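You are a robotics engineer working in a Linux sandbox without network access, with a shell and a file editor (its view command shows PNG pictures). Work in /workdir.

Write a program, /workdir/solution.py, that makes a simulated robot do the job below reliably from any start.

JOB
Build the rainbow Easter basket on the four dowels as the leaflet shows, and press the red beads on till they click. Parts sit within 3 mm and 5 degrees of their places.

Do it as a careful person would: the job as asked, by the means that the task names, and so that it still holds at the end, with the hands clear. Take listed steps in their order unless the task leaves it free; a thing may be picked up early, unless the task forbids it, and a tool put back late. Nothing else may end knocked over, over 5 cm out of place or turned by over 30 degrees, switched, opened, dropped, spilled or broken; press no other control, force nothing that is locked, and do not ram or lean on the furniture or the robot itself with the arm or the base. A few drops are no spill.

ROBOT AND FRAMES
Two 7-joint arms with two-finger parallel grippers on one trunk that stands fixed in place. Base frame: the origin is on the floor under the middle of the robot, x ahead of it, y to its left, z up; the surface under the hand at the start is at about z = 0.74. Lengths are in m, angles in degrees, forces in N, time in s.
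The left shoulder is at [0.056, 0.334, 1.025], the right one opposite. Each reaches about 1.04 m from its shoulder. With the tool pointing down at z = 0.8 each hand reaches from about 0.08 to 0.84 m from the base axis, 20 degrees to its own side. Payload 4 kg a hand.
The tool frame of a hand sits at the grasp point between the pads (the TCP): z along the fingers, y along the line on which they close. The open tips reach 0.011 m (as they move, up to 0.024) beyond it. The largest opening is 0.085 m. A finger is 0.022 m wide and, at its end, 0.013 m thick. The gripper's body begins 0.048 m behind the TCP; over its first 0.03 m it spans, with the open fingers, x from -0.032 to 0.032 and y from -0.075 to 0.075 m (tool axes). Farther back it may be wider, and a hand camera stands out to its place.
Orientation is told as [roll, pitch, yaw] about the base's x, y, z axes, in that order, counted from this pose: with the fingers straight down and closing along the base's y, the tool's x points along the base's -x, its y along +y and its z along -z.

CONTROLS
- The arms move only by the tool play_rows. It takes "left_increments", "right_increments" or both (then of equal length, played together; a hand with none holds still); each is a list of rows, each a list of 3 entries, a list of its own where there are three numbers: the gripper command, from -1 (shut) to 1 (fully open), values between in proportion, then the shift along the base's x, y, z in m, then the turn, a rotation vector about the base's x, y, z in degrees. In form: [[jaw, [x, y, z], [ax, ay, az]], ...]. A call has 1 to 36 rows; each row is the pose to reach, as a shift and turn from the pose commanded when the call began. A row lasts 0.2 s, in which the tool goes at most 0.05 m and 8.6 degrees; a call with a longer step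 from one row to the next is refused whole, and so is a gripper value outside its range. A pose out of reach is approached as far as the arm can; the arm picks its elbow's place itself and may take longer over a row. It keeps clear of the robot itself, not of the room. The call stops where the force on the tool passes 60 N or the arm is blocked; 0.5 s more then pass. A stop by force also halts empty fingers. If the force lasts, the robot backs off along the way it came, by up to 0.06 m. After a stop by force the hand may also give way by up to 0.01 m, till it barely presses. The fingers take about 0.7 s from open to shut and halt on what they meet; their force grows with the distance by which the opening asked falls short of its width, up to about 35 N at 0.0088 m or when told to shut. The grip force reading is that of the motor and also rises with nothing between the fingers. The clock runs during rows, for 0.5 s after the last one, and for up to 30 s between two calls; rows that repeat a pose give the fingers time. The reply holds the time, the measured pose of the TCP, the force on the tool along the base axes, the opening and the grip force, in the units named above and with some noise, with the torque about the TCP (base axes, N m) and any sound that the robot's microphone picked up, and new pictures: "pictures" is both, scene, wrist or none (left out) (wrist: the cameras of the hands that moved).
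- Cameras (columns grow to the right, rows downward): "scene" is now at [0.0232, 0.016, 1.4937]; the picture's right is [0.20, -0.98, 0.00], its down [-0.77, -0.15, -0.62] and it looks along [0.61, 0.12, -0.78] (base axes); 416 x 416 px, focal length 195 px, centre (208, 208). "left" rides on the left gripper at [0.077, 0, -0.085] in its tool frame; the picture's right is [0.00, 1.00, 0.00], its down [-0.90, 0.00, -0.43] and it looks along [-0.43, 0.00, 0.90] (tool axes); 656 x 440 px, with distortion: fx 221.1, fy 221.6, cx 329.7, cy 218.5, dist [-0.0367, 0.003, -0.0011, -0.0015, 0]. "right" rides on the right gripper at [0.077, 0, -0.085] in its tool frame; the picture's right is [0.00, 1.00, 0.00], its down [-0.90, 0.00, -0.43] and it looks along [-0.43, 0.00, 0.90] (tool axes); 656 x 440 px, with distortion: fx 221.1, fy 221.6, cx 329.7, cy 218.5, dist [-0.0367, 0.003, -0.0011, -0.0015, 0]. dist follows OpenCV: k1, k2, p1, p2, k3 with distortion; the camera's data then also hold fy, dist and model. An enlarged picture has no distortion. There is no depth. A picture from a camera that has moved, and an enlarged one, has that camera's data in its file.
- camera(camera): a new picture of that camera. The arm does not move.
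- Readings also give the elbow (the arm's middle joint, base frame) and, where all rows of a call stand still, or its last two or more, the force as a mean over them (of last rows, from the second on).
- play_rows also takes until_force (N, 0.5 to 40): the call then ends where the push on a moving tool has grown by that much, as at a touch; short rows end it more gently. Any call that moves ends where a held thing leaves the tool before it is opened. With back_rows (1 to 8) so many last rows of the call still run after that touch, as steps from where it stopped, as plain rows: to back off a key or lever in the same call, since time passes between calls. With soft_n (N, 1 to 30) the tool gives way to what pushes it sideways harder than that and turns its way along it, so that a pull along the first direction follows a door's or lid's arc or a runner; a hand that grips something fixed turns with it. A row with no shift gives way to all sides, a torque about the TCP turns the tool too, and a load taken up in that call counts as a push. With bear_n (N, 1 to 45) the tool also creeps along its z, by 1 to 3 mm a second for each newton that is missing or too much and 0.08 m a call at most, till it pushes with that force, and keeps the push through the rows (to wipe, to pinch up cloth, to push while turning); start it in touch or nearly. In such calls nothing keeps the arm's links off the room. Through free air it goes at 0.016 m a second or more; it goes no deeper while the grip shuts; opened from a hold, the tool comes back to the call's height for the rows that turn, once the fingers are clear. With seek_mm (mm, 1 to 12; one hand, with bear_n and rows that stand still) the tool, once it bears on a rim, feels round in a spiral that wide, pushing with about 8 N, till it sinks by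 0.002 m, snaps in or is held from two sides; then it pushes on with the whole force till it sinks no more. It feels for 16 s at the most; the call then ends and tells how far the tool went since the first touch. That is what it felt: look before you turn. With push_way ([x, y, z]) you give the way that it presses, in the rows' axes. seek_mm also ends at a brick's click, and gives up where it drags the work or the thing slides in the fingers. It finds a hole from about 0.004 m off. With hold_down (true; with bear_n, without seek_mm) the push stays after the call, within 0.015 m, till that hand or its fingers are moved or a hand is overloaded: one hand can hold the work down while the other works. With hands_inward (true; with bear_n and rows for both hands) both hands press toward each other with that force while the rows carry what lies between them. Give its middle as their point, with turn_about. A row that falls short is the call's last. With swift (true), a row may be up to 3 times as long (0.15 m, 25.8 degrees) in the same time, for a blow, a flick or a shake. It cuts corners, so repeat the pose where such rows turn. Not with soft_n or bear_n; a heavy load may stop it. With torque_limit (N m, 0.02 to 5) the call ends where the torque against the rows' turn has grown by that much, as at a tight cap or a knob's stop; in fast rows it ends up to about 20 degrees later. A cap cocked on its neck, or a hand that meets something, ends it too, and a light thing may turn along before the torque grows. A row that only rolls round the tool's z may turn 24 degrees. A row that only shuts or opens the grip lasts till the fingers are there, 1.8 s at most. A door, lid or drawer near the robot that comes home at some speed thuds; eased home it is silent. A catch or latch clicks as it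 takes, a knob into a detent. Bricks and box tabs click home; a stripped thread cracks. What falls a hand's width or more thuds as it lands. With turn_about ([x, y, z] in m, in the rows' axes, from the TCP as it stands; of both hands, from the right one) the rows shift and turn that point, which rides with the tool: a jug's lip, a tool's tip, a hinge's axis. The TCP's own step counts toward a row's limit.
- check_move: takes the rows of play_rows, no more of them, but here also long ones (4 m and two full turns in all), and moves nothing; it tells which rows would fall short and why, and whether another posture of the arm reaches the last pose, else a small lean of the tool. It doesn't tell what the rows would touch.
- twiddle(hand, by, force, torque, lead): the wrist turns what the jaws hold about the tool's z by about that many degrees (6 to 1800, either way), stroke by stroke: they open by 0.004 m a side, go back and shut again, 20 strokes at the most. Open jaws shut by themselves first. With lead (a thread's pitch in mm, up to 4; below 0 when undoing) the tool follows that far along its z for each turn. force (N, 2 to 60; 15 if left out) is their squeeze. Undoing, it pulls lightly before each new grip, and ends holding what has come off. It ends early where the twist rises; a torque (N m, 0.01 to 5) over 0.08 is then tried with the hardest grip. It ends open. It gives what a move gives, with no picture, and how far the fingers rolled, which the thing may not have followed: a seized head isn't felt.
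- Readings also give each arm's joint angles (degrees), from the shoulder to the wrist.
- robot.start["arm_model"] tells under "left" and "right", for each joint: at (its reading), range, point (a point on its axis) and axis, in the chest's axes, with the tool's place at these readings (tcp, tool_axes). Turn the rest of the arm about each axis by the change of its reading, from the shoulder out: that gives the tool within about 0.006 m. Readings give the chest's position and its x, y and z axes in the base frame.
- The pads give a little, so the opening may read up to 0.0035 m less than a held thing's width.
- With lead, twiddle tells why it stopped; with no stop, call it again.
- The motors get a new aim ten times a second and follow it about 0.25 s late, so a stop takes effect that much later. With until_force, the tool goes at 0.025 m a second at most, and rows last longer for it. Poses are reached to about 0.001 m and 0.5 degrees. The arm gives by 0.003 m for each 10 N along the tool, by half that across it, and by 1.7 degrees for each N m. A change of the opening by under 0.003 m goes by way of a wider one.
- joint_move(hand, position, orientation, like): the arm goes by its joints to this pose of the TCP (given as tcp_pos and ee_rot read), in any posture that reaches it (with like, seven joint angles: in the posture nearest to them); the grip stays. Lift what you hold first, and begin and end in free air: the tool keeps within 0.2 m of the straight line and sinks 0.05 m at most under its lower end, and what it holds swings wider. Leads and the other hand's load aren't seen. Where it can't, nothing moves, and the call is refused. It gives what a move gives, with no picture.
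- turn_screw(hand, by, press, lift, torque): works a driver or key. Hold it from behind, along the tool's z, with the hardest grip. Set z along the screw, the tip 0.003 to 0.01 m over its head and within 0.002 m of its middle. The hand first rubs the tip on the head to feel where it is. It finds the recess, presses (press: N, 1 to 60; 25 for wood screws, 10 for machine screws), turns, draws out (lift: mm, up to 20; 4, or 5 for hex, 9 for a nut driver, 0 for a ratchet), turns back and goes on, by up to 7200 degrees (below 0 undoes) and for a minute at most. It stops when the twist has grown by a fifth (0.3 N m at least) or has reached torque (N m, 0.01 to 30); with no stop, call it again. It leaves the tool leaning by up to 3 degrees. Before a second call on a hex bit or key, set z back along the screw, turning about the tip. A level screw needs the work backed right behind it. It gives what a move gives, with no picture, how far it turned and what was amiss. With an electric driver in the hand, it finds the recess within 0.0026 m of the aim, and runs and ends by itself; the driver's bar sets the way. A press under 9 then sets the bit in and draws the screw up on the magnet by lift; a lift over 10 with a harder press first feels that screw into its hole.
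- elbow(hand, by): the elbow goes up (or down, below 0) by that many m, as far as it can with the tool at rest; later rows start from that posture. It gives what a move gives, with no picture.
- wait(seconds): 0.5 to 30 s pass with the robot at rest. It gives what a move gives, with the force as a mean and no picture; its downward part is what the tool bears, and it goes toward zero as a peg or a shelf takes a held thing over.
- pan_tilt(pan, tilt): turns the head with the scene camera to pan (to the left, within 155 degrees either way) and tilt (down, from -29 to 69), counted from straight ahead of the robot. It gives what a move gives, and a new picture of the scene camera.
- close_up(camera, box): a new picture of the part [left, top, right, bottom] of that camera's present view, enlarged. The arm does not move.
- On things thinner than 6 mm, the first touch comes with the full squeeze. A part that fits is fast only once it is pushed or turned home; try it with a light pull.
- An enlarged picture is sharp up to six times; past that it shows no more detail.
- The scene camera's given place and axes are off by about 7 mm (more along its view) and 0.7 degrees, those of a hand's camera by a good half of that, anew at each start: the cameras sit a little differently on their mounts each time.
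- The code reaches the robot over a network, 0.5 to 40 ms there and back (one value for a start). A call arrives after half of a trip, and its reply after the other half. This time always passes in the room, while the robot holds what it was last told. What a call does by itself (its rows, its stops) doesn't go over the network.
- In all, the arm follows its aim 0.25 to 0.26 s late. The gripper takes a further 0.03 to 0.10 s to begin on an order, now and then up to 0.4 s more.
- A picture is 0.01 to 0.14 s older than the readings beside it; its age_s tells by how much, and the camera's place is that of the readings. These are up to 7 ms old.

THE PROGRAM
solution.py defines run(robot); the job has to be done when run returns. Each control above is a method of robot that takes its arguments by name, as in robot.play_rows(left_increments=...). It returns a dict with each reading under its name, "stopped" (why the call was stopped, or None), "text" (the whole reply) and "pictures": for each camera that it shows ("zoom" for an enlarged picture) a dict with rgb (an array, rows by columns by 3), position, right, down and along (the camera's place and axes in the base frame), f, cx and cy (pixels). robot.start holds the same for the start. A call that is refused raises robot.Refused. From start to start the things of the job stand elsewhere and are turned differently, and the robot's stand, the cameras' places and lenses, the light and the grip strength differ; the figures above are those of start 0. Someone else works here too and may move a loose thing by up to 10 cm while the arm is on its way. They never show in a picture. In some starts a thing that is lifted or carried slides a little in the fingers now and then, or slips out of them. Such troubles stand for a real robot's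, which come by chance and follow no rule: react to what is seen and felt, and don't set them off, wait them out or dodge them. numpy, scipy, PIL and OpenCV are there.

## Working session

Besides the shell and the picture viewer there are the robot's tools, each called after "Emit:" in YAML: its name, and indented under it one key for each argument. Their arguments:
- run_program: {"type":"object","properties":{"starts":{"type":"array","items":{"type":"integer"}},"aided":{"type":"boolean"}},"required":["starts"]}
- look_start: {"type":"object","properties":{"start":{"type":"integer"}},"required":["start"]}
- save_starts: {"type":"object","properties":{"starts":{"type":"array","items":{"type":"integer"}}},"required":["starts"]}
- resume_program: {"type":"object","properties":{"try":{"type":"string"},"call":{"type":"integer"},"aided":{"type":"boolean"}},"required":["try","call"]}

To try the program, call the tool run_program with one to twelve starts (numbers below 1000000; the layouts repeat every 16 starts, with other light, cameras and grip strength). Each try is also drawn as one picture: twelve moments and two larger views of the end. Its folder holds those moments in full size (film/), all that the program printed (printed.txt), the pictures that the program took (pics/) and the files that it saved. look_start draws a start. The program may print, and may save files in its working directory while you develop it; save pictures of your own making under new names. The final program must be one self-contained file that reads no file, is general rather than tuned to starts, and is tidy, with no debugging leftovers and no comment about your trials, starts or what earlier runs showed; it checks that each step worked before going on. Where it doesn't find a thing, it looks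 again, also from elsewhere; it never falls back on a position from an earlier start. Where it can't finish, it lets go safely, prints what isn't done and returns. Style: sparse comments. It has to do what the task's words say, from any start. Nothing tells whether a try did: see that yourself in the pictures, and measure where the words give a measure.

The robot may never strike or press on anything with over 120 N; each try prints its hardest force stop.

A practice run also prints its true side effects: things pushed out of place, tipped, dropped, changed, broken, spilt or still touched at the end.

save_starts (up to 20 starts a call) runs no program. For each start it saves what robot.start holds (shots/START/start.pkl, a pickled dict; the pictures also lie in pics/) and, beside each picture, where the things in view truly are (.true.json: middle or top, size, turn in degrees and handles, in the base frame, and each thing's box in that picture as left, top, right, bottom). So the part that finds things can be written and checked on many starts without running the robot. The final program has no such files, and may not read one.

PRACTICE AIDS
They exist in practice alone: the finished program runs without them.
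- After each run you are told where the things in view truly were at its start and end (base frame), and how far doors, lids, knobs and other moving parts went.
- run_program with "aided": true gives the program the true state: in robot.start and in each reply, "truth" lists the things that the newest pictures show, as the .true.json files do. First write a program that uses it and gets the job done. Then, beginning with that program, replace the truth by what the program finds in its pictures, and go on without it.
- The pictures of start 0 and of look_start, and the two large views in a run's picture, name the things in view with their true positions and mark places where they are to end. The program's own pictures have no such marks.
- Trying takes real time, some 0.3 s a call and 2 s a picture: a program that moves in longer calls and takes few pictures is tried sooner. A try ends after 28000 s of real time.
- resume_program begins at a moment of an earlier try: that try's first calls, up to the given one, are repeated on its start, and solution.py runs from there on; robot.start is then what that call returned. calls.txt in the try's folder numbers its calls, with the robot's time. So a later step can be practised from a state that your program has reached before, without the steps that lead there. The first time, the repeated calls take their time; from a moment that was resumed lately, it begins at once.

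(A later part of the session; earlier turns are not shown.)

Emit:
run_program:
  starts: [17,18,20,22,24,26,27,28,29]
  aided: true

```text
start 17: the program ran to its end; ended at 101 s after 78 calls; force stops 0; side effects: none; picture: runs/009_start17/film.png
truly, at the start (base frame, m): dowel base middle [0.452, 0.075, 0.794], turned -90.0 degrees; basket slat middle [0.433, -0.195, 0.752], turned 10.0 degrees; basket slat middle [0.488, 0.254, 0.752], turned 89.0 degrees; basket slat middle [0.735, 0.069, 0.744], turned 94.0 degrees; basket slat middle [0.666, 0.299, 0.752], turned -84.0 degrees; basket slat middle [0.404, 0.251, 0.752], turned -81.0 degrees; basket slat middle [0.557, -0.125, 0.752], turned -92.0 degrees; basket slat middle [0.557, 0.275, 0.752], turned -92.0 degrees; basket slat middle [0.542, -0.325, 0.752], turned -6.0 degrees; basket slat middle [0.692, -0.097, 0.752], turned 77.0 degrees; basket slat middle [0.449, 0.275, 0.752], turned -90.0 degrees; basket slat middle [0.348, -0.085, 0.749], turned 88.0 degrees; basket slat middle [0.407, 0.465, 0.752], turned -125.0 degrees; basket hoop middle [0.625, 0.075, 0.792], turned -90.0 degrees; wooden bead middle [0.716, 0.207, 0.749], turned -16.0 degrees; wooden bead middle [0.546, 0.476, 0.757], turned 89.0 degrees
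truly, at the end (base frame, m): dowel base middle [0.452, 0.075, 0.794], turned -90.0 degrees; basket slat middle [0.433, -0.195, 0.752], turned 10.0 degrees; basket slat middle [0.488, 0.254, 0.752], turned 89.0 degrees; basket slat middle [0.735, 0.069, 0.744], turned 94.0 degrees; basket slat middle [0.666, 0.299, 0.752], turned -84.0 degrees; basket slat middle [0.404, 0.251, 0.752], turned -81.0 degrees; basket slat middle [0.557, -0.125, 0.752], turned -92.0 degrees; basket slat middle [0.557, 0.275, 0.752], turned -92.0 degrees; basket slat middle [0.542, -0.325, 0.752], turned -6.0 degrees; basket slat middle [0.692, -0.097, 0.752], turned 77.0 degrees; basket slat middle [0.449, 0.275, 0.752], turned -90.0 degrees; basket slat middle [0.348, -0.085, 0.749], turned 88.0 degrees; basket slat middle [0.407, 0.465, 0.752], turned -125.0 degrees; basket hoop middle [0.625, 0.075, 0.792], turned -90.0 degrees; wooden bead middle [0.546, 0.476, 0.757], turned 89.0 degrees; blue t-shirt middle [0.461, -0.638, 0.763]
left 71.89596438407898
right 43.10000538825989

start 18: the program ran to its end; ended at 106 s after 93 calls; force stops 0; side effects: none; picture: runs/009_start18/film.png
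truly, at the start (base frame, m): dowel base middle [0.302, 0.075, 0.794], turned -90.0 degrees; basket slat middle [0.299, -0.125, 0.752], turned -90.0 degrees; basket slat middle [0.408, 0.449, 0.752], turned -135.0 degrees; basket slat middle [0.422, -0.263, 0.752], turned -91.0 degrees; basket slat middle [0.498, 0.334, 0.752], turned 84.0 degrees; basket slat middle [0.286, 0.395, 0.752], turned -128.0 degrees; basket slat middle [0.581, -0.005, 0.744], turned -88.0 degrees; basket slat middle [0.407, 0.308, 0.752], turned -78.0 degrees; basket slat middle [0.564, -0.212, 0.751], turned 34.0 degrees; basket slat middle [0.245, -0.125, 0.752], turned -92.0 degrees; basket slat middle [0.195, 0.306, 0.744], turned 92.0 degrees; basket slat middle [0.366, -0.223, 0.752], turned 74.0 degrees; basket slat middle [0.564, 0.298, 0.744], turned -89.0 degrees; basket hoop middle [0.483, 0.038, 0.792], turned -4.0 degrees; wooden bead middle [0.304, 0.297, 0.757], turned -49.0 degrees; wooden bead middle [0.441, 0.17, 0.757], turned 171.0 degrees
truly, at the end (base frame, m): dowel base middle [0.302, 0.075, 0.794], turned -90.0 degrees; basket slat middle [0.299, -0.125, 0.752], turned -90.0 degrees; basket slat middle [0.408, 0.449, 0.752], turned -135.0 degrees; basket slat middle [0.422, -0.263, 0.752], turned -91.0 degrees; basket slat middle [0.498, 0.334, 0.752], turned 84.0 degrees; basket slat middle [0.286, 0.395, 0.752], turned -128.0 degrees; basket slat middle [0.581, -0.005, 0.744], turned -88.0 degrees; basket slat middle [0.407, 0.308, 0.752], turned -78.0 degrees; basket slat middle [0.564, -0.212, 0.751], turned 34.0 degrees; basket slat middle [0.245, -0.125, 0.752], turned -92.0 degrees; basket slat middle [0.195, 0.306, 0.744], turned 92.0 degrees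; basket slat middle [0.366, -0.223, 0.752], turned 74.0 degrees; basket slat middle [0.564, 0.298, 0.744], turned -89.0 degrees; basket hoop middle [0.483, 0.038, 0.792], turned -4.0 degrees; wooden bead middle [0.304, 0.297, 0.757], turned -49.0 degrees; wooden bead middle [0.441, 0.17, 0.757], turned 171.0 degrees
left 60.04167199134827
FAIL right [0.127 0.254 0.869] [0.1681 0.2387 0.8987] [79.4 43.4  0.4 69.5 -0.3 67.1  9.2] , tilt: [6.5, 60.2]
right 60.19870209693909

start 20: the program ran to its end; ended at 80 s after 63 calls; force stops 0; side effects: none; picture: runs/009_start20/film.png
truly, at the start (base frame, m): dowel base middle [0.425, 0.062, 0.794], turned 82.0 degrees; basket slat middle [0.698, -0.068, 0.752], turned 140.0 degrees; basket slat middle [0.606, 0.407, 0.752], turned -174.0 degrees; basket slat middle [0.57, -0.296, 0.752], turned -76.0 degrees; basket slat middle [0.667, 0.295, 0.752], turned 73.0 degrees; basket slat middle [0.398, 0.313, 0.752], turned -95.0 degrees; basket slat middle [0.557, -0.125, 0.752], turned -92.0 degrees; basket slat middle [0.409, 0.415, 0.752], turned -8.0 degrees; basket slat middle [0.693, -0.21, 0.752], turned 112.0 degrees; basket slat middle [0.419, -0.114, 0.752], turned -91.0 degrees; basket slat middle [0.598, 0.466, 0.752], turned -15.0 degrees; basket slat middle [0.434, -0.351, 0.751], turned -16.0 degrees; basket slat middle [0.611, 0.275, 0.752], turned -90.0 degrees; basket hoop middle [0.624, 0.103, 0.792], turned 105.0 degrees; wooden bead middle [0.47, 0.197, 0.757], turned -25.0 degrees; wooden bead middle [0.457, 0.471, 0.757], turned 180.0 degrees
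truly, at the end (base frame, m): dowel base middle [0.425, 0.062, 0.794], turned 82.0 degrees; basket slat middle [0.698, -0.068, 0.752], turned 140.0 degrees; basket slat middle [0.606, 0.407, 0.752], turned -174.0 degrees; basket slat middle [0.57, -0.296, 0.752], turned -76.0 degrees; basket slat middle [0.667, 0.295, 0.752], turned 73.0 degrees; basket slat middle [0.398, 0.313, 0.752], turned -95.0 degrees; basket slat middle [0.557, -0.125, 0.752], turned -92.0 degrees; basket slat middle [0.409, 0.415, 0.752], turned -8.0 degrees; basket slat middle [0.693, -0.21, 0.752], turned 112.0 degrees; basket slat middle [0.419, -0.114, 0.752], turned -91.0 degrees; basket slat middle [0.598, 0.466, 0.752], turned -15.0 degrees; basket slat middle [0.434, -0.351, 0.751], turned -16.0 degrees; basket slat middle [0.611, 0.275, 0.752], turned -90.0 degrees; basket hoop middle [0.624, 0.103, 0.792], turned 105.0 degrees; wooden bead middle [0.47, 0.197, 0.757], turned -25.0 degrees; wooden bead middle [0.457, 0.471, 0.757], turned 180.0 degrees
left 44.74736261367798
right 46.854909896850586

start 22: the program ran to its end; ended at 116 s after 89 calls; force stops 0; side effects: none; picture: runs/009_start22/film.png
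truly, at the start (base frame, m): dowel base middle [0.417, 0.206, 0.794], turned -173.0 degrees; basket slat middle [0.471, -0.027, 0.752], turned -84.0 degrees; basket slat middle [0.411, 0.542, 0.752], turned -176.0 degrees; basket slat middle [0.611, -0.025, 0.752], turned -90.0 degrees; basket slat middle [0.637, 0.52, 0.752], turned 8.0 degrees; basket slat middle [0.395, 0.375, 0.752], turned -92.0 degrees; basket slat middle [0.744, 0.086, 0.744], turned -78.0 degrees; basket slat middle [0.676, 0.325, 0.752], turned -114.0 degrees; basket slat middle [0.662, -0.048, 0.752], turned -92.0 degrees; basket slat middle [0.353, -0.154, 0.75], turned 85.0 degrees; basket slat middle [0.449, 0.375, 0.752], turned -90.0 degrees; basket slat middle [0.536, -0.213, 0.752], turned -156.0 degrees; basket slat middle [0.707, 0.46, 0.752], turned -178.0 degrees; basket hoop middle [0.625, 0.175, 0.792], turned -90.0 degrees; wooden bead middle [0.564, 0.435, 0.757], turned -41.0 degrees; wooden bead middle [0.441, 0.478, 0.757], turned -140.0 degrees
truly, at the end (base frame, m): dowel base middle [0.417, 0.206, 0.794], turned -173.0 degrees; basket slat middle [0.471, -0.027, 0.752], turned -84.0 degrees; basket slat middle [0.411, 0.542, 0.752], turned -176.0 degrees; basket slat middle [0.611, -0.025, 0.752], turned -90.0 degrees; basket slat middle [0.637, 0.52, 0.752], turned 8.0 degrees; basket slat middle [0.395, 0.375, 0.752], turned -92.0 degrees; basket slat middle [0.744, 0.086, 0.744], turned -78.0 degrees; basket slat middle [0.676, 0.325, 0.752], turned -114.0 degrees; basket slat middle [0.662, -0.048, 0.752], turned -92.0 degrees; basket slat middle [0.353, -0.154, 0.75], turned 85.0 degrees; basket slat middle [0.449, 0.375, 0.752], turned -90.0 degrees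; basket slat middle [0.536, -0.213, 0.752], turned -156.0 degrees; basket slat middle [0.707, 0.46, 0.752], turned -178.0 degrees; basket hoop middle [0.63, 0.111, 0.792], turned -90.0 degrees; wooden bead middle [0.564, 0.435, 0.757], turned -41.0 degrees; wooden bead middle [0.441, 0.478, 0.757], turned -140.0 degrees
left 72.95310282707214
FAIL right [0.316 0.296 0.898] [0.3292 0.2695 0.8983] [ 92.3  59.5  49.6  52.2 -22.7  75.6 -44.4] , tilt: [17.0, 56.7]
right 49.345471143722534

start 24: the program ran to its end; ended at 93 s after 70 calls; force stops 0; side effects: none; picture: runs/009_start24/film.png
truly, at the start (base frame, m): dowel base middle [0.498, -0.03, 0.794], turned -87.0 degrees; basket slat middle [0.758, -0.287, 0.752], turned -167.0 degrees; basket slat middle [0.742, 0.201, 0.752], turned -42.0 degrees; basket slat middle [0.605, -0.306, 0.752], turned -169.0 degrees; basket slat middle [0.585, 0.416, 0.752], turned -176.0 degrees; basket slat middle [0.455, 0.34, 0.752], turned -92.0 degrees; basket slat middle [0.64, -0.178, 0.752], turned -89.0 degrees; basket slat middle [0.548, 0.276, 0.752], turned 91.0 degrees; basket slat middle [0.822, -0.225, 0.75], turned 11.0 degrees; basket slat middle [0.539, -0.178, 0.752], turned -168.0 degrees; basket slat middle [0.51, 0.215, 0.752], turned -87.0 degrees; basket slat middle [0.503, -0.398, 0.752], turned -24.0 degrees; basket slat middle [0.669, 0.351, 0.752], turned -12.0 degrees; basket hoop middle [0.713, 0.048, 0.792], turned 86.0 degrees; wooden bead middle [0.628, 0.208, 0.757], turned 64.0 degrees; wooden bead middle [0.397, 0.184, 0.749], turned 21.0 degrees
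truly, at the end (base frame, m): dowel base middle [0.498, -0.03, 0.794], turned -87.0 degrees; basket slat middle [0.758, -0.287, 0.752], turned -167.0 degrees; basket slat middle [0.742, 0.201, 0.752], turned -42.0 degrees; basket slat middle [0.605, -0.306, 0.752], turned -169.0 degrees; basket slat middle [0.585, 0.416, 0.752], turned -176.0 degrees; basket slat middle [0.455, 0.34, 0.752], turned -92.0 degrees; basket slat middle [0.64, -0.178, 0.752], turned -89.0 degrees; basket slat middle [0.548, 0.276, 0.752], turned 91.0 degrees; basket slat middle [0.822, -0.225, 0.75], turned 11.0 degrees; basket slat middle [0.539, -0.178, 0.752], turned -168.0 degrees; basket slat middle [0.51, 0.215, 0.752], turned -87.0 degrees; basket slat middle [0.503, -0.398, 0.752], turned -24.0 degrees; basket slat middle [0.669, 0.351, 0.752], turned -12.0 degrees; basket hoop middle [0.713, 0.048, 0.792], turned 86.0 degrees; wooden bead middle [0.628, 0.208, 0.757], turned 64.0 degrees; wooden bead middle [0.397, 0.184, 0.749], turned 21.0 degrees
left 54.645840644836426
right 46.05963897705078

start 26: the program ran to its end; ended at 85 s after 67 calls; force stops 0; side effects: none; picture: runs/009_start26/film.png
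truly, at the start (base frame, m): dowel base middle [0.411, 0.105, 0.794], turned 95.0 degrees; basket slat middle [0.359, -0.095, 0.752], turned -13.0 degrees; basket slat middle [0.467, 0.338, 0.752], turned -80.0 degrees; basket slat middle [0.561, -0.069, 0.752], turned -91.0 degrees; basket slat middle [0.439, 0.536, 0.752], turned -140.0 degrees; basket slat middle [0.352, 0.334, 0.752], turned -93.0 degrees; basket slat middle [0.482, -0.11, 0.752], turned -88.0 degrees; basket slat middle [0.662, 0.327, 0.751], turned 97.0 degrees; basket slat middle [0.655, -0.157, 0.749], turned 89.0 degrees; basket slat middle [0.41, -0.286, 0.752], turned 170.0 degrees; basket slat middle [0.406, 0.333, 0.752], turned -91.0 degrees; basket slat middle [0.563, -0.233, 0.752], turned -118.0 degrees; basket slat middle [0.568, 0.331, 0.752], turned -91.0 degrees; basket hoop middle [0.619, 0.147, 0.792], turned 70.0 degrees; wooden bead middle [0.344, 0.493, 0.757], turned 0.0 degrees; wooden bead middle [0.541, 0.49, 0.757], turned 23.0 degrees
truly, at the end (base frame, m): dowel base middle [0.411, 0.105, 0.794], turned 95.0 degrees; basket slat middle [0.359, -0.095, 0.752], turned -13.0 degrees; basket slat middle [0.467, 0.338, 0.752], turned -80.0 degrees; basket slat middle [0.561, -0.069, 0.752], turned -91.0 degrees; basket slat middle [0.439, 0.536, 0.752], turned -140.0 degrees; basket slat middle [0.352, 0.334, 0.752], turned -93.0 degrees; basket slat middle [0.482, -0.11, 0.752], turned -88.0 degrees; basket slat middle [0.662, 0.327, 0.751], turned 97.0 degrees; basket slat middle [0.655, -0.157, 0.749], turned 89.0 degrees; basket slat middle [0.41, -0.286, 0.752], turned 170.0 degrees; basket slat middle [0.406, 0.333, 0.752], turned -91.0 degrees; basket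 slat middle [0.563, -0.233, 0.752], turned -118.0 degrees; basket slat middle [0.568, 0.331, 0.752], turned -91.0 degrees; basket hoop middle [0.619, 0.147, 0.792], turned 70.0 degrees; wooden bead middle [0.344, 0.493, 0.757], turned 0.0 degrees; wooden bead middle [0.541, 0.49, 0.757], turned 23.0 degrees
left 53.18117690086365
right 42.669864654541016

start 27: the program ran to its end; ended at 82 s after 71 calls; force stops 0; side effects: none; picture: runs/009_start27/film.png
truly, at the start (base frame, m): dowel base middle [0.352, 0.075, 0.794], turned -90.0 degrees; basket slat middle [0.248, 0.103, 0.744], turned -90.0 degrees; basket slat middle [0.479, 0.475, 0.752], turned 37.0 degrees; basket slat middle [0.511, -0.125, 0.752], turned -90.0 degrees; basket slat middle [0.594, 0.237, 0.752], turned 66.0 degrees; basket slat middle [0.295, 0.275, 0.752], turned -92.0 degrees; basket slat middle [0.457, -0.125, 0.752], turned -92.0 degrees; basket slat middle [0.457, 0.275, 0.752], turned -92.0 degrees; basket slat middle [0.565, -0.125, 0.752], turned -88.0 degrees; basket slat middle [0.328, -0.144, 0.752], turned 26.0 degrees; basket slat middle [0.366, 0.31, 0.752], turned 118.0 degrees; basket slat middle [0.34, -0.343, 0.752], turned -142.0 degrees; basket slat middle [0.511, 0.275, 0.752], turned -90.0 degrees; basket hoop middle [0.537, 0.058, 0.792], turned -46.0 degrees; wooden bead middle [0.632, 0.333, 0.749], turned -89.0 degrees; wooden bead middle [0.559, 0.367, 0.757], turned -37.0 degrees
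truly, at the end (base frame, m): dowel base middle [0.352, 0.075, 0.794], turned -90.0 degrees; basket slat middle [0.248, 0.103, 0.744], turned -90.0 degrees; basket slat middle [0.479, 0.475, 0.752], turned 37.0 degrees; basket slat middle [0.511, -0.125, 0.752], turned -90.0 degrees; basket slat middle [0.594, 0.237, 0.752], turned 66.0 degrees; basket slat middle [0.295, 0.275, 0.752], turned -92.0 degrees; basket slat middle [0.457, -0.125, 0.752], turned -92.0 degrees; basket slat middle [0.457, 0.275, 0.752], turned -92.0 degrees; basket slat middle [0.565, -0.125, 0.752], turned -88.0 degrees; basket slat middle [0.328, -0.144, 0.752], turned 26.0 degrees; basket slat middle [0.366, 0.31, 0.752], turned 118.0 degrees; basket slat middle [0.34, -0.343, 0.752], turned -142.0 degrees; basket slat middle [0.511, 0.275, 0.752], turned -90.0 degrees; basket hoop middle [0.537, 0.058, 0.792], turned -46.0 degrees; wooden bead middle [0.376, -0.231, 0.757], turned -86.0 degrees; blue t-shirt middle [0.36, -0.638, 0.763]
left 51.73028564453125
right 42.346338510513306

start 28: the program ran to its end; ended at 112 s after 94 calls; force stops 0; side effects: none; picture: runs/009_start28/film.png
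truly, at the start (base frame, m): dowel base middle [0.528, 0.06, 0.794], turned 174.0 degrees; basket slat middle [0.404, 0.045, 0.749], turned -90.0 degrees; basket slat middle [0.553, 0.275, 0.752], turned -88.0 degrees; basket slat middle [0.661, -0.125, 0.752], turned -90.0 degrees; basket slat middle [0.715, 0.275, 0.752], turned -88.0 degrees; basket slat middle [0.495, 0.501, 0.749], turned 0.0 degrees; basket slat middle [0.581, -0.108, 0.752], turned 46.0 degrees; basket slat middle [0.601, 0.304, 0.752], turned -93.0 degrees; basket slat middle [0.736, -0.189, 0.752], turned -53.0 degrees; basket slat middle [0.436, -0.176, 0.752], turned 98.0 degrees; basket slat middle [0.407, 0.256, 0.752], turned -74.0 degrees; basket slat middle [0.568, -0.281, 0.752], turned 51.0 degrees; basket slat middle [0.674, 0.417, 0.752], turned 89.0 degrees; basket hoop middle [0.719, 0.092, 0.792], turned -159.0 degrees; wooden bead middle [0.605, 0.453, 0.757], turned -149.0 degrees; wooden bead middle [0.785, 0.268, 0.749], turned 72.0 degrees
truly, at the end (base frame, m): dowel base middle [0.528, 0.06, 0.794], turned 174.0 degrees; basket slat middle [0.404, 0.045, 0.749], turned -90.0 degrees; basket slat middle [0.553, 0.275, 0.752], turned -88.0 degrees; basket slat middle [0.661, -0.125, 0.752], turned -90.0 degrees; basket slat middle [0.715, 0.275, 0.752], turned -88.0 degrees; basket slat middle [0.495, 0.501, 0.749], turned 0.0 degrees; basket slat middle [0.581, -0.108, 0.752], turned 46.0 degrees; basket slat middle [0.601, 0.304, 0.752], turned -93.0 degrees; basket slat middle [0.736, -0.189, 0.752], turned -53.0 degrees; basket slat middle [0.436, -0.176, 0.752], turned 98.0 degrees; basket slat middle [0.407, 0.256, 0.752], turned -74.0 degrees; basket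 slat middle [0.568, -0.281, 0.752], turned 51.0 degrees; basket slat middle [0.674, 0.417, 0.752], turned 89.0 degrees; basket hoop middle [0.719, 0.092, 0.792], turned -159.0 degrees; wooden bead middle [0.605, 0.453, 0.757], turned -149.0 degrees; wooden bead middle [0.493, -0.093, 0.757], turned -26.0 degrees
left 75.82782578468323
right 42.36004424095154

start 29: the program ran to its end; ended at 97 s after 76 calls; force stops 0; side effects: none; picture: runs/009_start29/film.png
truly, at the start (base frame, m): dowel base middle [0.367, 0.045, 0.794], turned -173.0 degrees; basket slat middle [0.551, -0.308, 0.752], turned -169.0 degrees; basket slat middle [0.45, 0.305, 0.752], turned 100.0 degrees; basket slat middle [0.683, -0.126, 0.744], turned -107.0 degrees; basket slat middle [0.483, 0.105, 0.752], turned -92.0 degrees; basket slat middle [0.345, 0.275, 0.752], turned -92.0 degrees; basket slat middle [0.363, -0.289, 0.752], turned 119.0 degrees; basket slat middle [0.507, 0.275, 0.752], turned -92.0 degrees; basket slat middle [0.538, -0.096, 0.752], turned 50.0 degrees; basket slat middle [0.345, -0.125, 0.752], turned -92.0 degrees; basket slat middle [0.386, 0.272, 0.752], turned 95.0 degrees; basket slat middle [0.453, -0.125, 0.752], turned -88.0 degrees; basket slat middle [0.613, 0.409, 0.752], turned -3.0 degrees; basket hoop middle [0.618, 0.095, 0.789], turned -97.0 degrees; wooden bead middle [0.347, 0.444, 0.757], turned 68.0 degrees; wooden bead middle [0.67, 0.299, 0.749], turned -76.0 degrees
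truly, at the end (base frame, m): dowel base middle [0.367, 0.045, 0.794], turned -173.0 degrees; basket slat middle [0.551, -0.308, 0.752], turned -169.0 degrees; basket slat middle [0.45, 0.305, 0.752], turned 100.0 degrees; basket slat middle [0.683, -0.126, 0.744], turned -107.0 degrees; basket slat middle [0.483, 0.105, 0.752], turned -92.0 degrees; basket slat middle [0.345, 0.275, 0.752], turned -92.0 degrees; basket slat middle [0.363, -0.289, 0.752], turned 119.0 degrees; basket slat middle [0.507, 0.275, 0.752], turned -92.0 degrees; basket slat middle [0.538, -0.096, 0.752], turned 50.0 degrees; basket slat middle [0.345, -0.125, 0.752], turned -92.0 degrees; basket slat middle [0.386, 0.272, 0.752], turned 95.0 degrees; basket slat middle [0.453, -0.125, 0.752], turned -88.0 degrees; basket slat middle [0.613, 0.409, 0.752], turned -3.0 degrees; basket hoop middle [0.618, 0.095, 0.789], turned -97.0 degrees; wooden bead middle [0.347, 0.444, 0.757], turned 68.0 degrees; wooden bead middle [0.519, -0.235, 0.757], turned -12.0 degrees
left 55.97509527206421
right 46.35492491722107
```

```bash
cd /workdir; ls runs; df -h . | tail -1
```

```text
002_start0
003_start0
004_start0
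005_start0
006_start0
009_start17
009_start18
009_start20
009_start22
009_start24
009_start26
009_start27
009_start28
009_start29
/dev/vda        252G  2.0G   80G   3% /
```

```bash
cd /workdir && ls -la . src dev runs | head -100 && cat src/a_geom.py && cat src/c_arm.py
```

```text
.:
total 13296
drwxr-xr-x  8 agent agent    4096 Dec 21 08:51 .
drwxr-xr-x 22 root  root     4096 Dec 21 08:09 ..
drwxr-xr-x  2 agent agent    4096 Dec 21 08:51 dev
-rw-r--r--  1 agent agent     858 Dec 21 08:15 lay.py
-rw-r--r--  1 agent agent   23783 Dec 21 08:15 lay.txt
-rw-r--r--  1 agent agent 4007576 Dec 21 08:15 m_scene.png
-rw-r--r--  1 agent agent     659 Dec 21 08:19 mos.py
-rw-r--r--  1 agent agent 3417764 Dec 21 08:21 o0.png
-rw-r--r--  1 agent agent 3426047 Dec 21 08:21 o1.png
-rw-r--r--  1 agent agent    1239 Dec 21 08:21 ortho.py
drwxr-xr-x  2 agent agent    4096 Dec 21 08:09 pics
drwxr-xr-x 16 agent agent    4096 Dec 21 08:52 runs
drwxr-xr-x 58 agent agent    4096 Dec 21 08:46 shots
-rw-r--r--  1 agent agent   11159 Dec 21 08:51 solution.py
drwxr-xr-x  2 agent agent    4096 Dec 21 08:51 src
drwxr-xr-x  3 agent agent    4096 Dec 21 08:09 start0
-rw-r--r--  1 agent agent  241593 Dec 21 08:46 v.png
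-rw-r--r--  1 agent agent 2432310 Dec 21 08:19 v1.png

dev:
total 28
drwxr-xr-x 2 agent agent 4096 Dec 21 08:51 .
drwxr-xr-x 8 agent agent 4096 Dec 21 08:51 ..
-rw-r--r-- 1 agent agent 2522 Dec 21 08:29 cal0.py
-rw-r--r-- 1 agent agent 2321 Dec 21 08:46 col.py
-rw-r--r-- 1 agent agent 2599 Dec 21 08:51 collect.py
-rw-r--r-- 1 agent agent 2884 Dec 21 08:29 lib0.py
-rw-r--r-- 1 agent agent  236 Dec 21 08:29 x.pkl

runs:
total 64
drwxr-xr-x 16 agent agent 4096 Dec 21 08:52 .
drwxr-xr-x  8 agent agent 4096 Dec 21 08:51 ..
drwxr-xr-x  4 agent agent 4096 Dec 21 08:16 002_start0
drwxr-xr-x  4 agent agent 4096 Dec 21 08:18 003_start0
drwxr-xr-x  4 agent agent 4096 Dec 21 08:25 004_start0
drwxr-xr-x  4 agent agent 4096 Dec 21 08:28 005_start0
drwxr-xr-x  4 agent agent 4096 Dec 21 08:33 006_start0
drwxr-xr-x  4 agent agent 4096 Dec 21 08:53 009_start17
drwxr-xr-x  4 agent agent 4096 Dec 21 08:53 009_start18
drwxr-xr-x  4 agent agent 4096 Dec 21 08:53 009_start20
drwxr-xr-x  4 agent agent 4096 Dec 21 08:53 009_start22
drwxr-xr-x  4 agent agent 4096 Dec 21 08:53 009_start24
drwxr-xr-x  4 agent agent 4096 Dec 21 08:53 009_start26
drwxr-xr-x  4 agent agent 4096 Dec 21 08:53 009_start27
drwxr-xr-x  4 agent agent 4096 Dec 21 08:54 009_start28
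drwxr-xr-x  4 agent agent 4096 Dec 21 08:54 009_start29

src:
total 20
drwxr-xr-x 2 agent agent 4096 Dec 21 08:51 .
drwxr-xr-x 8 agent agent 4096 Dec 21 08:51 ..
-rw-r--r-- 1 agent agent 1828 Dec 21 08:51 a_geom.py
-rw-r--r-- 1 agent agent 6732 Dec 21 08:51 c_arm.py
"""Builds the rainbow Easter basket: six crosswise pairs of slats, the hoop and four beads."""
import itertools
from functools import cached_property

import cv2
import numpy as np
from scipy.optimize import least_squares
from scipy.spatial.transform import Rotation

UP = np.array([0.0, 0.0, 1.0])
DOWNWARD = np.diag([-1.0, 1.0, -1.0])


class Trouble(Exception):
    """A step that could not be done."""


# ---------------------------------------------------------------- poses

def turn(degrees):
    return Rotation.from_rotvec(degrees, degrees=True).as_matrix()


def turn_of(matrix):
    return Rotation.from_matrix(matrix).as_rotvec(degrees=True)


def pose(position=(0, 0, 0), axes=None):
    T = np.eye(4)
    T[:3, 3] = position
    if axes is not None:
        T[:3, :3] = axes
    return T


def level(position, yaw):
    return pose(position, turn(yaw * UP))


def inverse(T):
    return pose(-T[:3, :3].T @ T[:3, 3], T[:3, :3].T)


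def place(T, points):
    return np.asarray(points) @ T[:3, :3].T + T[:3, 3]


def shifted(T, by):
    return pose(T[:3, 3] + by, T[:3, :3])


def turned_about(T, point, degrees):
    R = turn(degrees)
    return pose(point + R @ (T[:3, 3] - point), R @ T[:3, :3])


def yaw_of(T):
    return np.degrees(np.arctan2(T[1, 0], T[0, 0]))


def wrap(angle, period=360.0):
    return (angle + period / 2) % period - period / 2


def unit(v):
    return v / (np.linalg.norm(v, axis=-1, keepdims=True) + 1e-12)


def tool_axes(yaw, lean=(0, 0, 0)):
    return turn(np.asarray(lean, float)) @ turn(yaw * UP) @ DOWNWARD


def yaw_and_lean(axes):
    """Splits a tool orientation into a yaw and a lean about a level axis."""
    back = -axes[:, 2]
    lean = unit(np.cross(UP, back)) * np.degrees(np.arccos(np.clip(back[2], -1, 1)))
    return turn_of(turn(-lean) @ axes @ DOWNWARD)[2], lean


# ---------------------------------------------------------------- arms

def tip_depth(opening):
    """How far the fingertips reach beyond the TCP."""
    return np.sqrt(0.055 ** 2 - (opening / 2 - 0.006) ** 2) - 0.0305


class Arm:
    WRIST = 0.31
    NEAREST, FARTHEST = 0.27, 0.722

    def __init__(self, robot, side):
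        self.robot, self.side = robot, side
        self.sign = 1 if side == "left" else -1
        self.shoulder = np.array([0.056, 0.334 * self.sign, 1.025])
        self.mount = np.eye(4)
        self.read(robot.start)
        self.aim = self.T.copy()
        self.opening = self.width

    def read(self, reply):
        def value(name):
            return np.array(reply[f"{self.side}_{name}"], float)
        axes = Rotation.from_euler("xyz", value("ee_rot"), degrees=True).as_matrix() @ DOWNWARD
        self.T = pose(value("tcp_pos"), axes)
        self.force, self.torque = value("wrist_force"), value("wrist_torque")
        self.width = float(value("gripper_width"))
        self.joints = value("joint angles")
        self.text = reply["text"]

    @property
    def position(self):
        return self.T[:3, 3]

    def polar(self, position):
        d = position[:2] - self.shoulder[:2]
        return np.hypot(*d), np.degrees(np.arctan2(d[1], d[0]))

    def easy_yaw(self, position):
        """The tool yaw that leaves the last joint in the middle of its range."""
        return self.polar(position)[1] + 180 * self.sign

    def twist(self, T):
        return wrap(yaw_and_lean(T[:3, :3])[0] - self.easy_yaw(T[:3, 3]))

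    def stretch(self, T):
        return np.linalg.norm(T[:3, 3] - self.WRIST * T[:3, 2] - self.shoulder)

    def reaches(self, T):
        return self.NEAREST <= self.stretch(T) <= self.FARTHEST and abs(self.twist(T)) < 130

    def leaned(self, T, about=None):
        """T, leaned about a point by as little as brings the wrist within reach."""
        about = T[:3, 3] if about is None else about
        axis = unit(np.cross(UP, about - self.shoulder))
        way = 1 if self.stretch(T) < self.NEAREST + 0.1 else -1
        for angle in range(40):
            leaned = turned_about(T, about, way * angle * axis)
            if self.NEAREST + 0.01 <= self.stretch(leaned) <= self.FARTHEST - 0.005:
                break
        return leaned

    def rows(self, poses):
        jaw = float(np.clip(self.opening / 0.0425 - 1, -1, 1))
        return [[jaw, (T[:3, 3] - self.aim[:3, 3]).tolist(), turn_of(T[:3, :3] @ self.aim[:3, :3].T).tolist()]
                for T in poses]

    def play(self, poses, **options):
        """Moves through the poses; False if the arm was stopped on the way."""
        while poses:
            count = 1
            while count < min(len(poses), 36):
                if np.linalg.norm(turn_of(poses[count][:3, :3] @ self.aim[:3, :3].T)) > 165:
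                    break
                count += 1
            batch, poses = poses[:count], poses[count:]
            reply = self.robot.play_rows(**{f"{self.side}_increments": self.rows(batch)}, **options)
            self.read(reply)
            if reply["stopped"]:
                self.aim = self.T.copy()
                return False
            self.aim = batch[-1].copy()
        return True

    def line(self, goal, step=0.04, start=None):
        start = self.aim if start is None else start
        shift = goal[:3, 3] - start[:3, 3]
        swing = turn_of(goal[:3, :3] @ start[:3, :3].T)
        count = int(np.ceil(max(np.linalg.norm(shift) / step, np.linalg.norm(swing) / 8, 1)))
        return [pose(start[:3, 3] + u * shift, turn(u * swing) @ start[:3, :3])
                for u in np.arange(1, count + 1) / count]

    def arc(self, start, goal):
        """A way round the shoulder that turns the wrist through the middle of its range."""
        now = -self.sign * self.joints[6]
        ends = []
        for T, twist in ((start, now + wrap(self.twist(start) - now)), (goal, self.twist(goal))):
            ends.append(np.r_[self.polar(T[:3, 3]), T[2, 3], twist, yaw_and_lean(T[:3, :3])[1]])
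        for count in itertools.count(1):
            way = [start]
            for radius, bearing, z, twist, *lean in np.linspace(ends[0], ends[1], count + 1)[1:]:
                position = self.shoulder + turn(bearing * UP) @ [radius, 0, z - self.shoulder[2]]
                way.append(pose(position, tool_axes(self.easy_yaw(position) + twist, lean)))
            spin = abs(ends[1][1] + ends[1][3] - ends[0][1] - ends[0][3])
            if spin < 8.4 * count and all(np.linalg.norm(b[:3, 3] - a[:3, 3]) < 0.049
                                          and np.linalg.norm(turn_of(b[:3, :3] @ a[:3, :3].T)) < 8.4
                                          for a, b in zip(way, way[1:])):
                return way[1:]

    def way_to(self, goal, height):
        """Up to the height, across, and down to the goal."""
        def raised(T):
            return self.leaned(shifted(T, (height - T[2, 3]) * UP)) if T[2, 3] < height - 0.003 else T
        start, over = raised(self.aim), raised(goal)
        way = [] if start is self.aim else self.line(start)
        way += self.arc(start, over)
        return way if over is goal else way + self.line(goal, start=over)

    def travel(self, goal, height):
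        done = self.play(self.way_to(goal, height))
        miss = self.position - goal[:3, 3]
        if done and np.linalg.norm(miss) > 0.003:
            self.aim = self.T.copy()
            done = self.play(self.line(goal))
        return done and np.linalg.norm(self.position - goal[:3, 3]) < 0.006

    def nudge(self, goal, gain=1.0, step=0.04, **options):
        """A short straight move that corrects what the readings show to be off."""
        error = goal[:3, 3] - self.position
        swing = turn_of(goal[:3, :3] @ self.T[:3, :3].T)
        target = pose(self.aim[:3, 3] + error * [gain, gain, 1], turn(gain * swing) @ self.aim[:3, :3])
        return self.play(self.line(target, step), **options)

    def grip(self, opening):
        self.opening = opening
        self.play([self.aim])

    def look(self, points=None, margin=12):
        """A picture, enlarged round the points if any are given."""
        view = None
        if points is not None:
            uv = self.lens.project(place(self.camera_in_tool, place(inverse(self.T), points)))
            low = np.clip(uv.min(0) - margin, 0, self.lens.size - 40)
            high = np.clip(uv.max(0) + margin, low + 40, self.lens.size)
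            picture = self.robot.close_up(camera=self.side, box=[*map(int, low), *map(int, high)])["pictures"]["zoom"]
        else:
            picture = self.robot.camera(camera=self.side)["pictures"][self.side]
        return View(picture, self)
```

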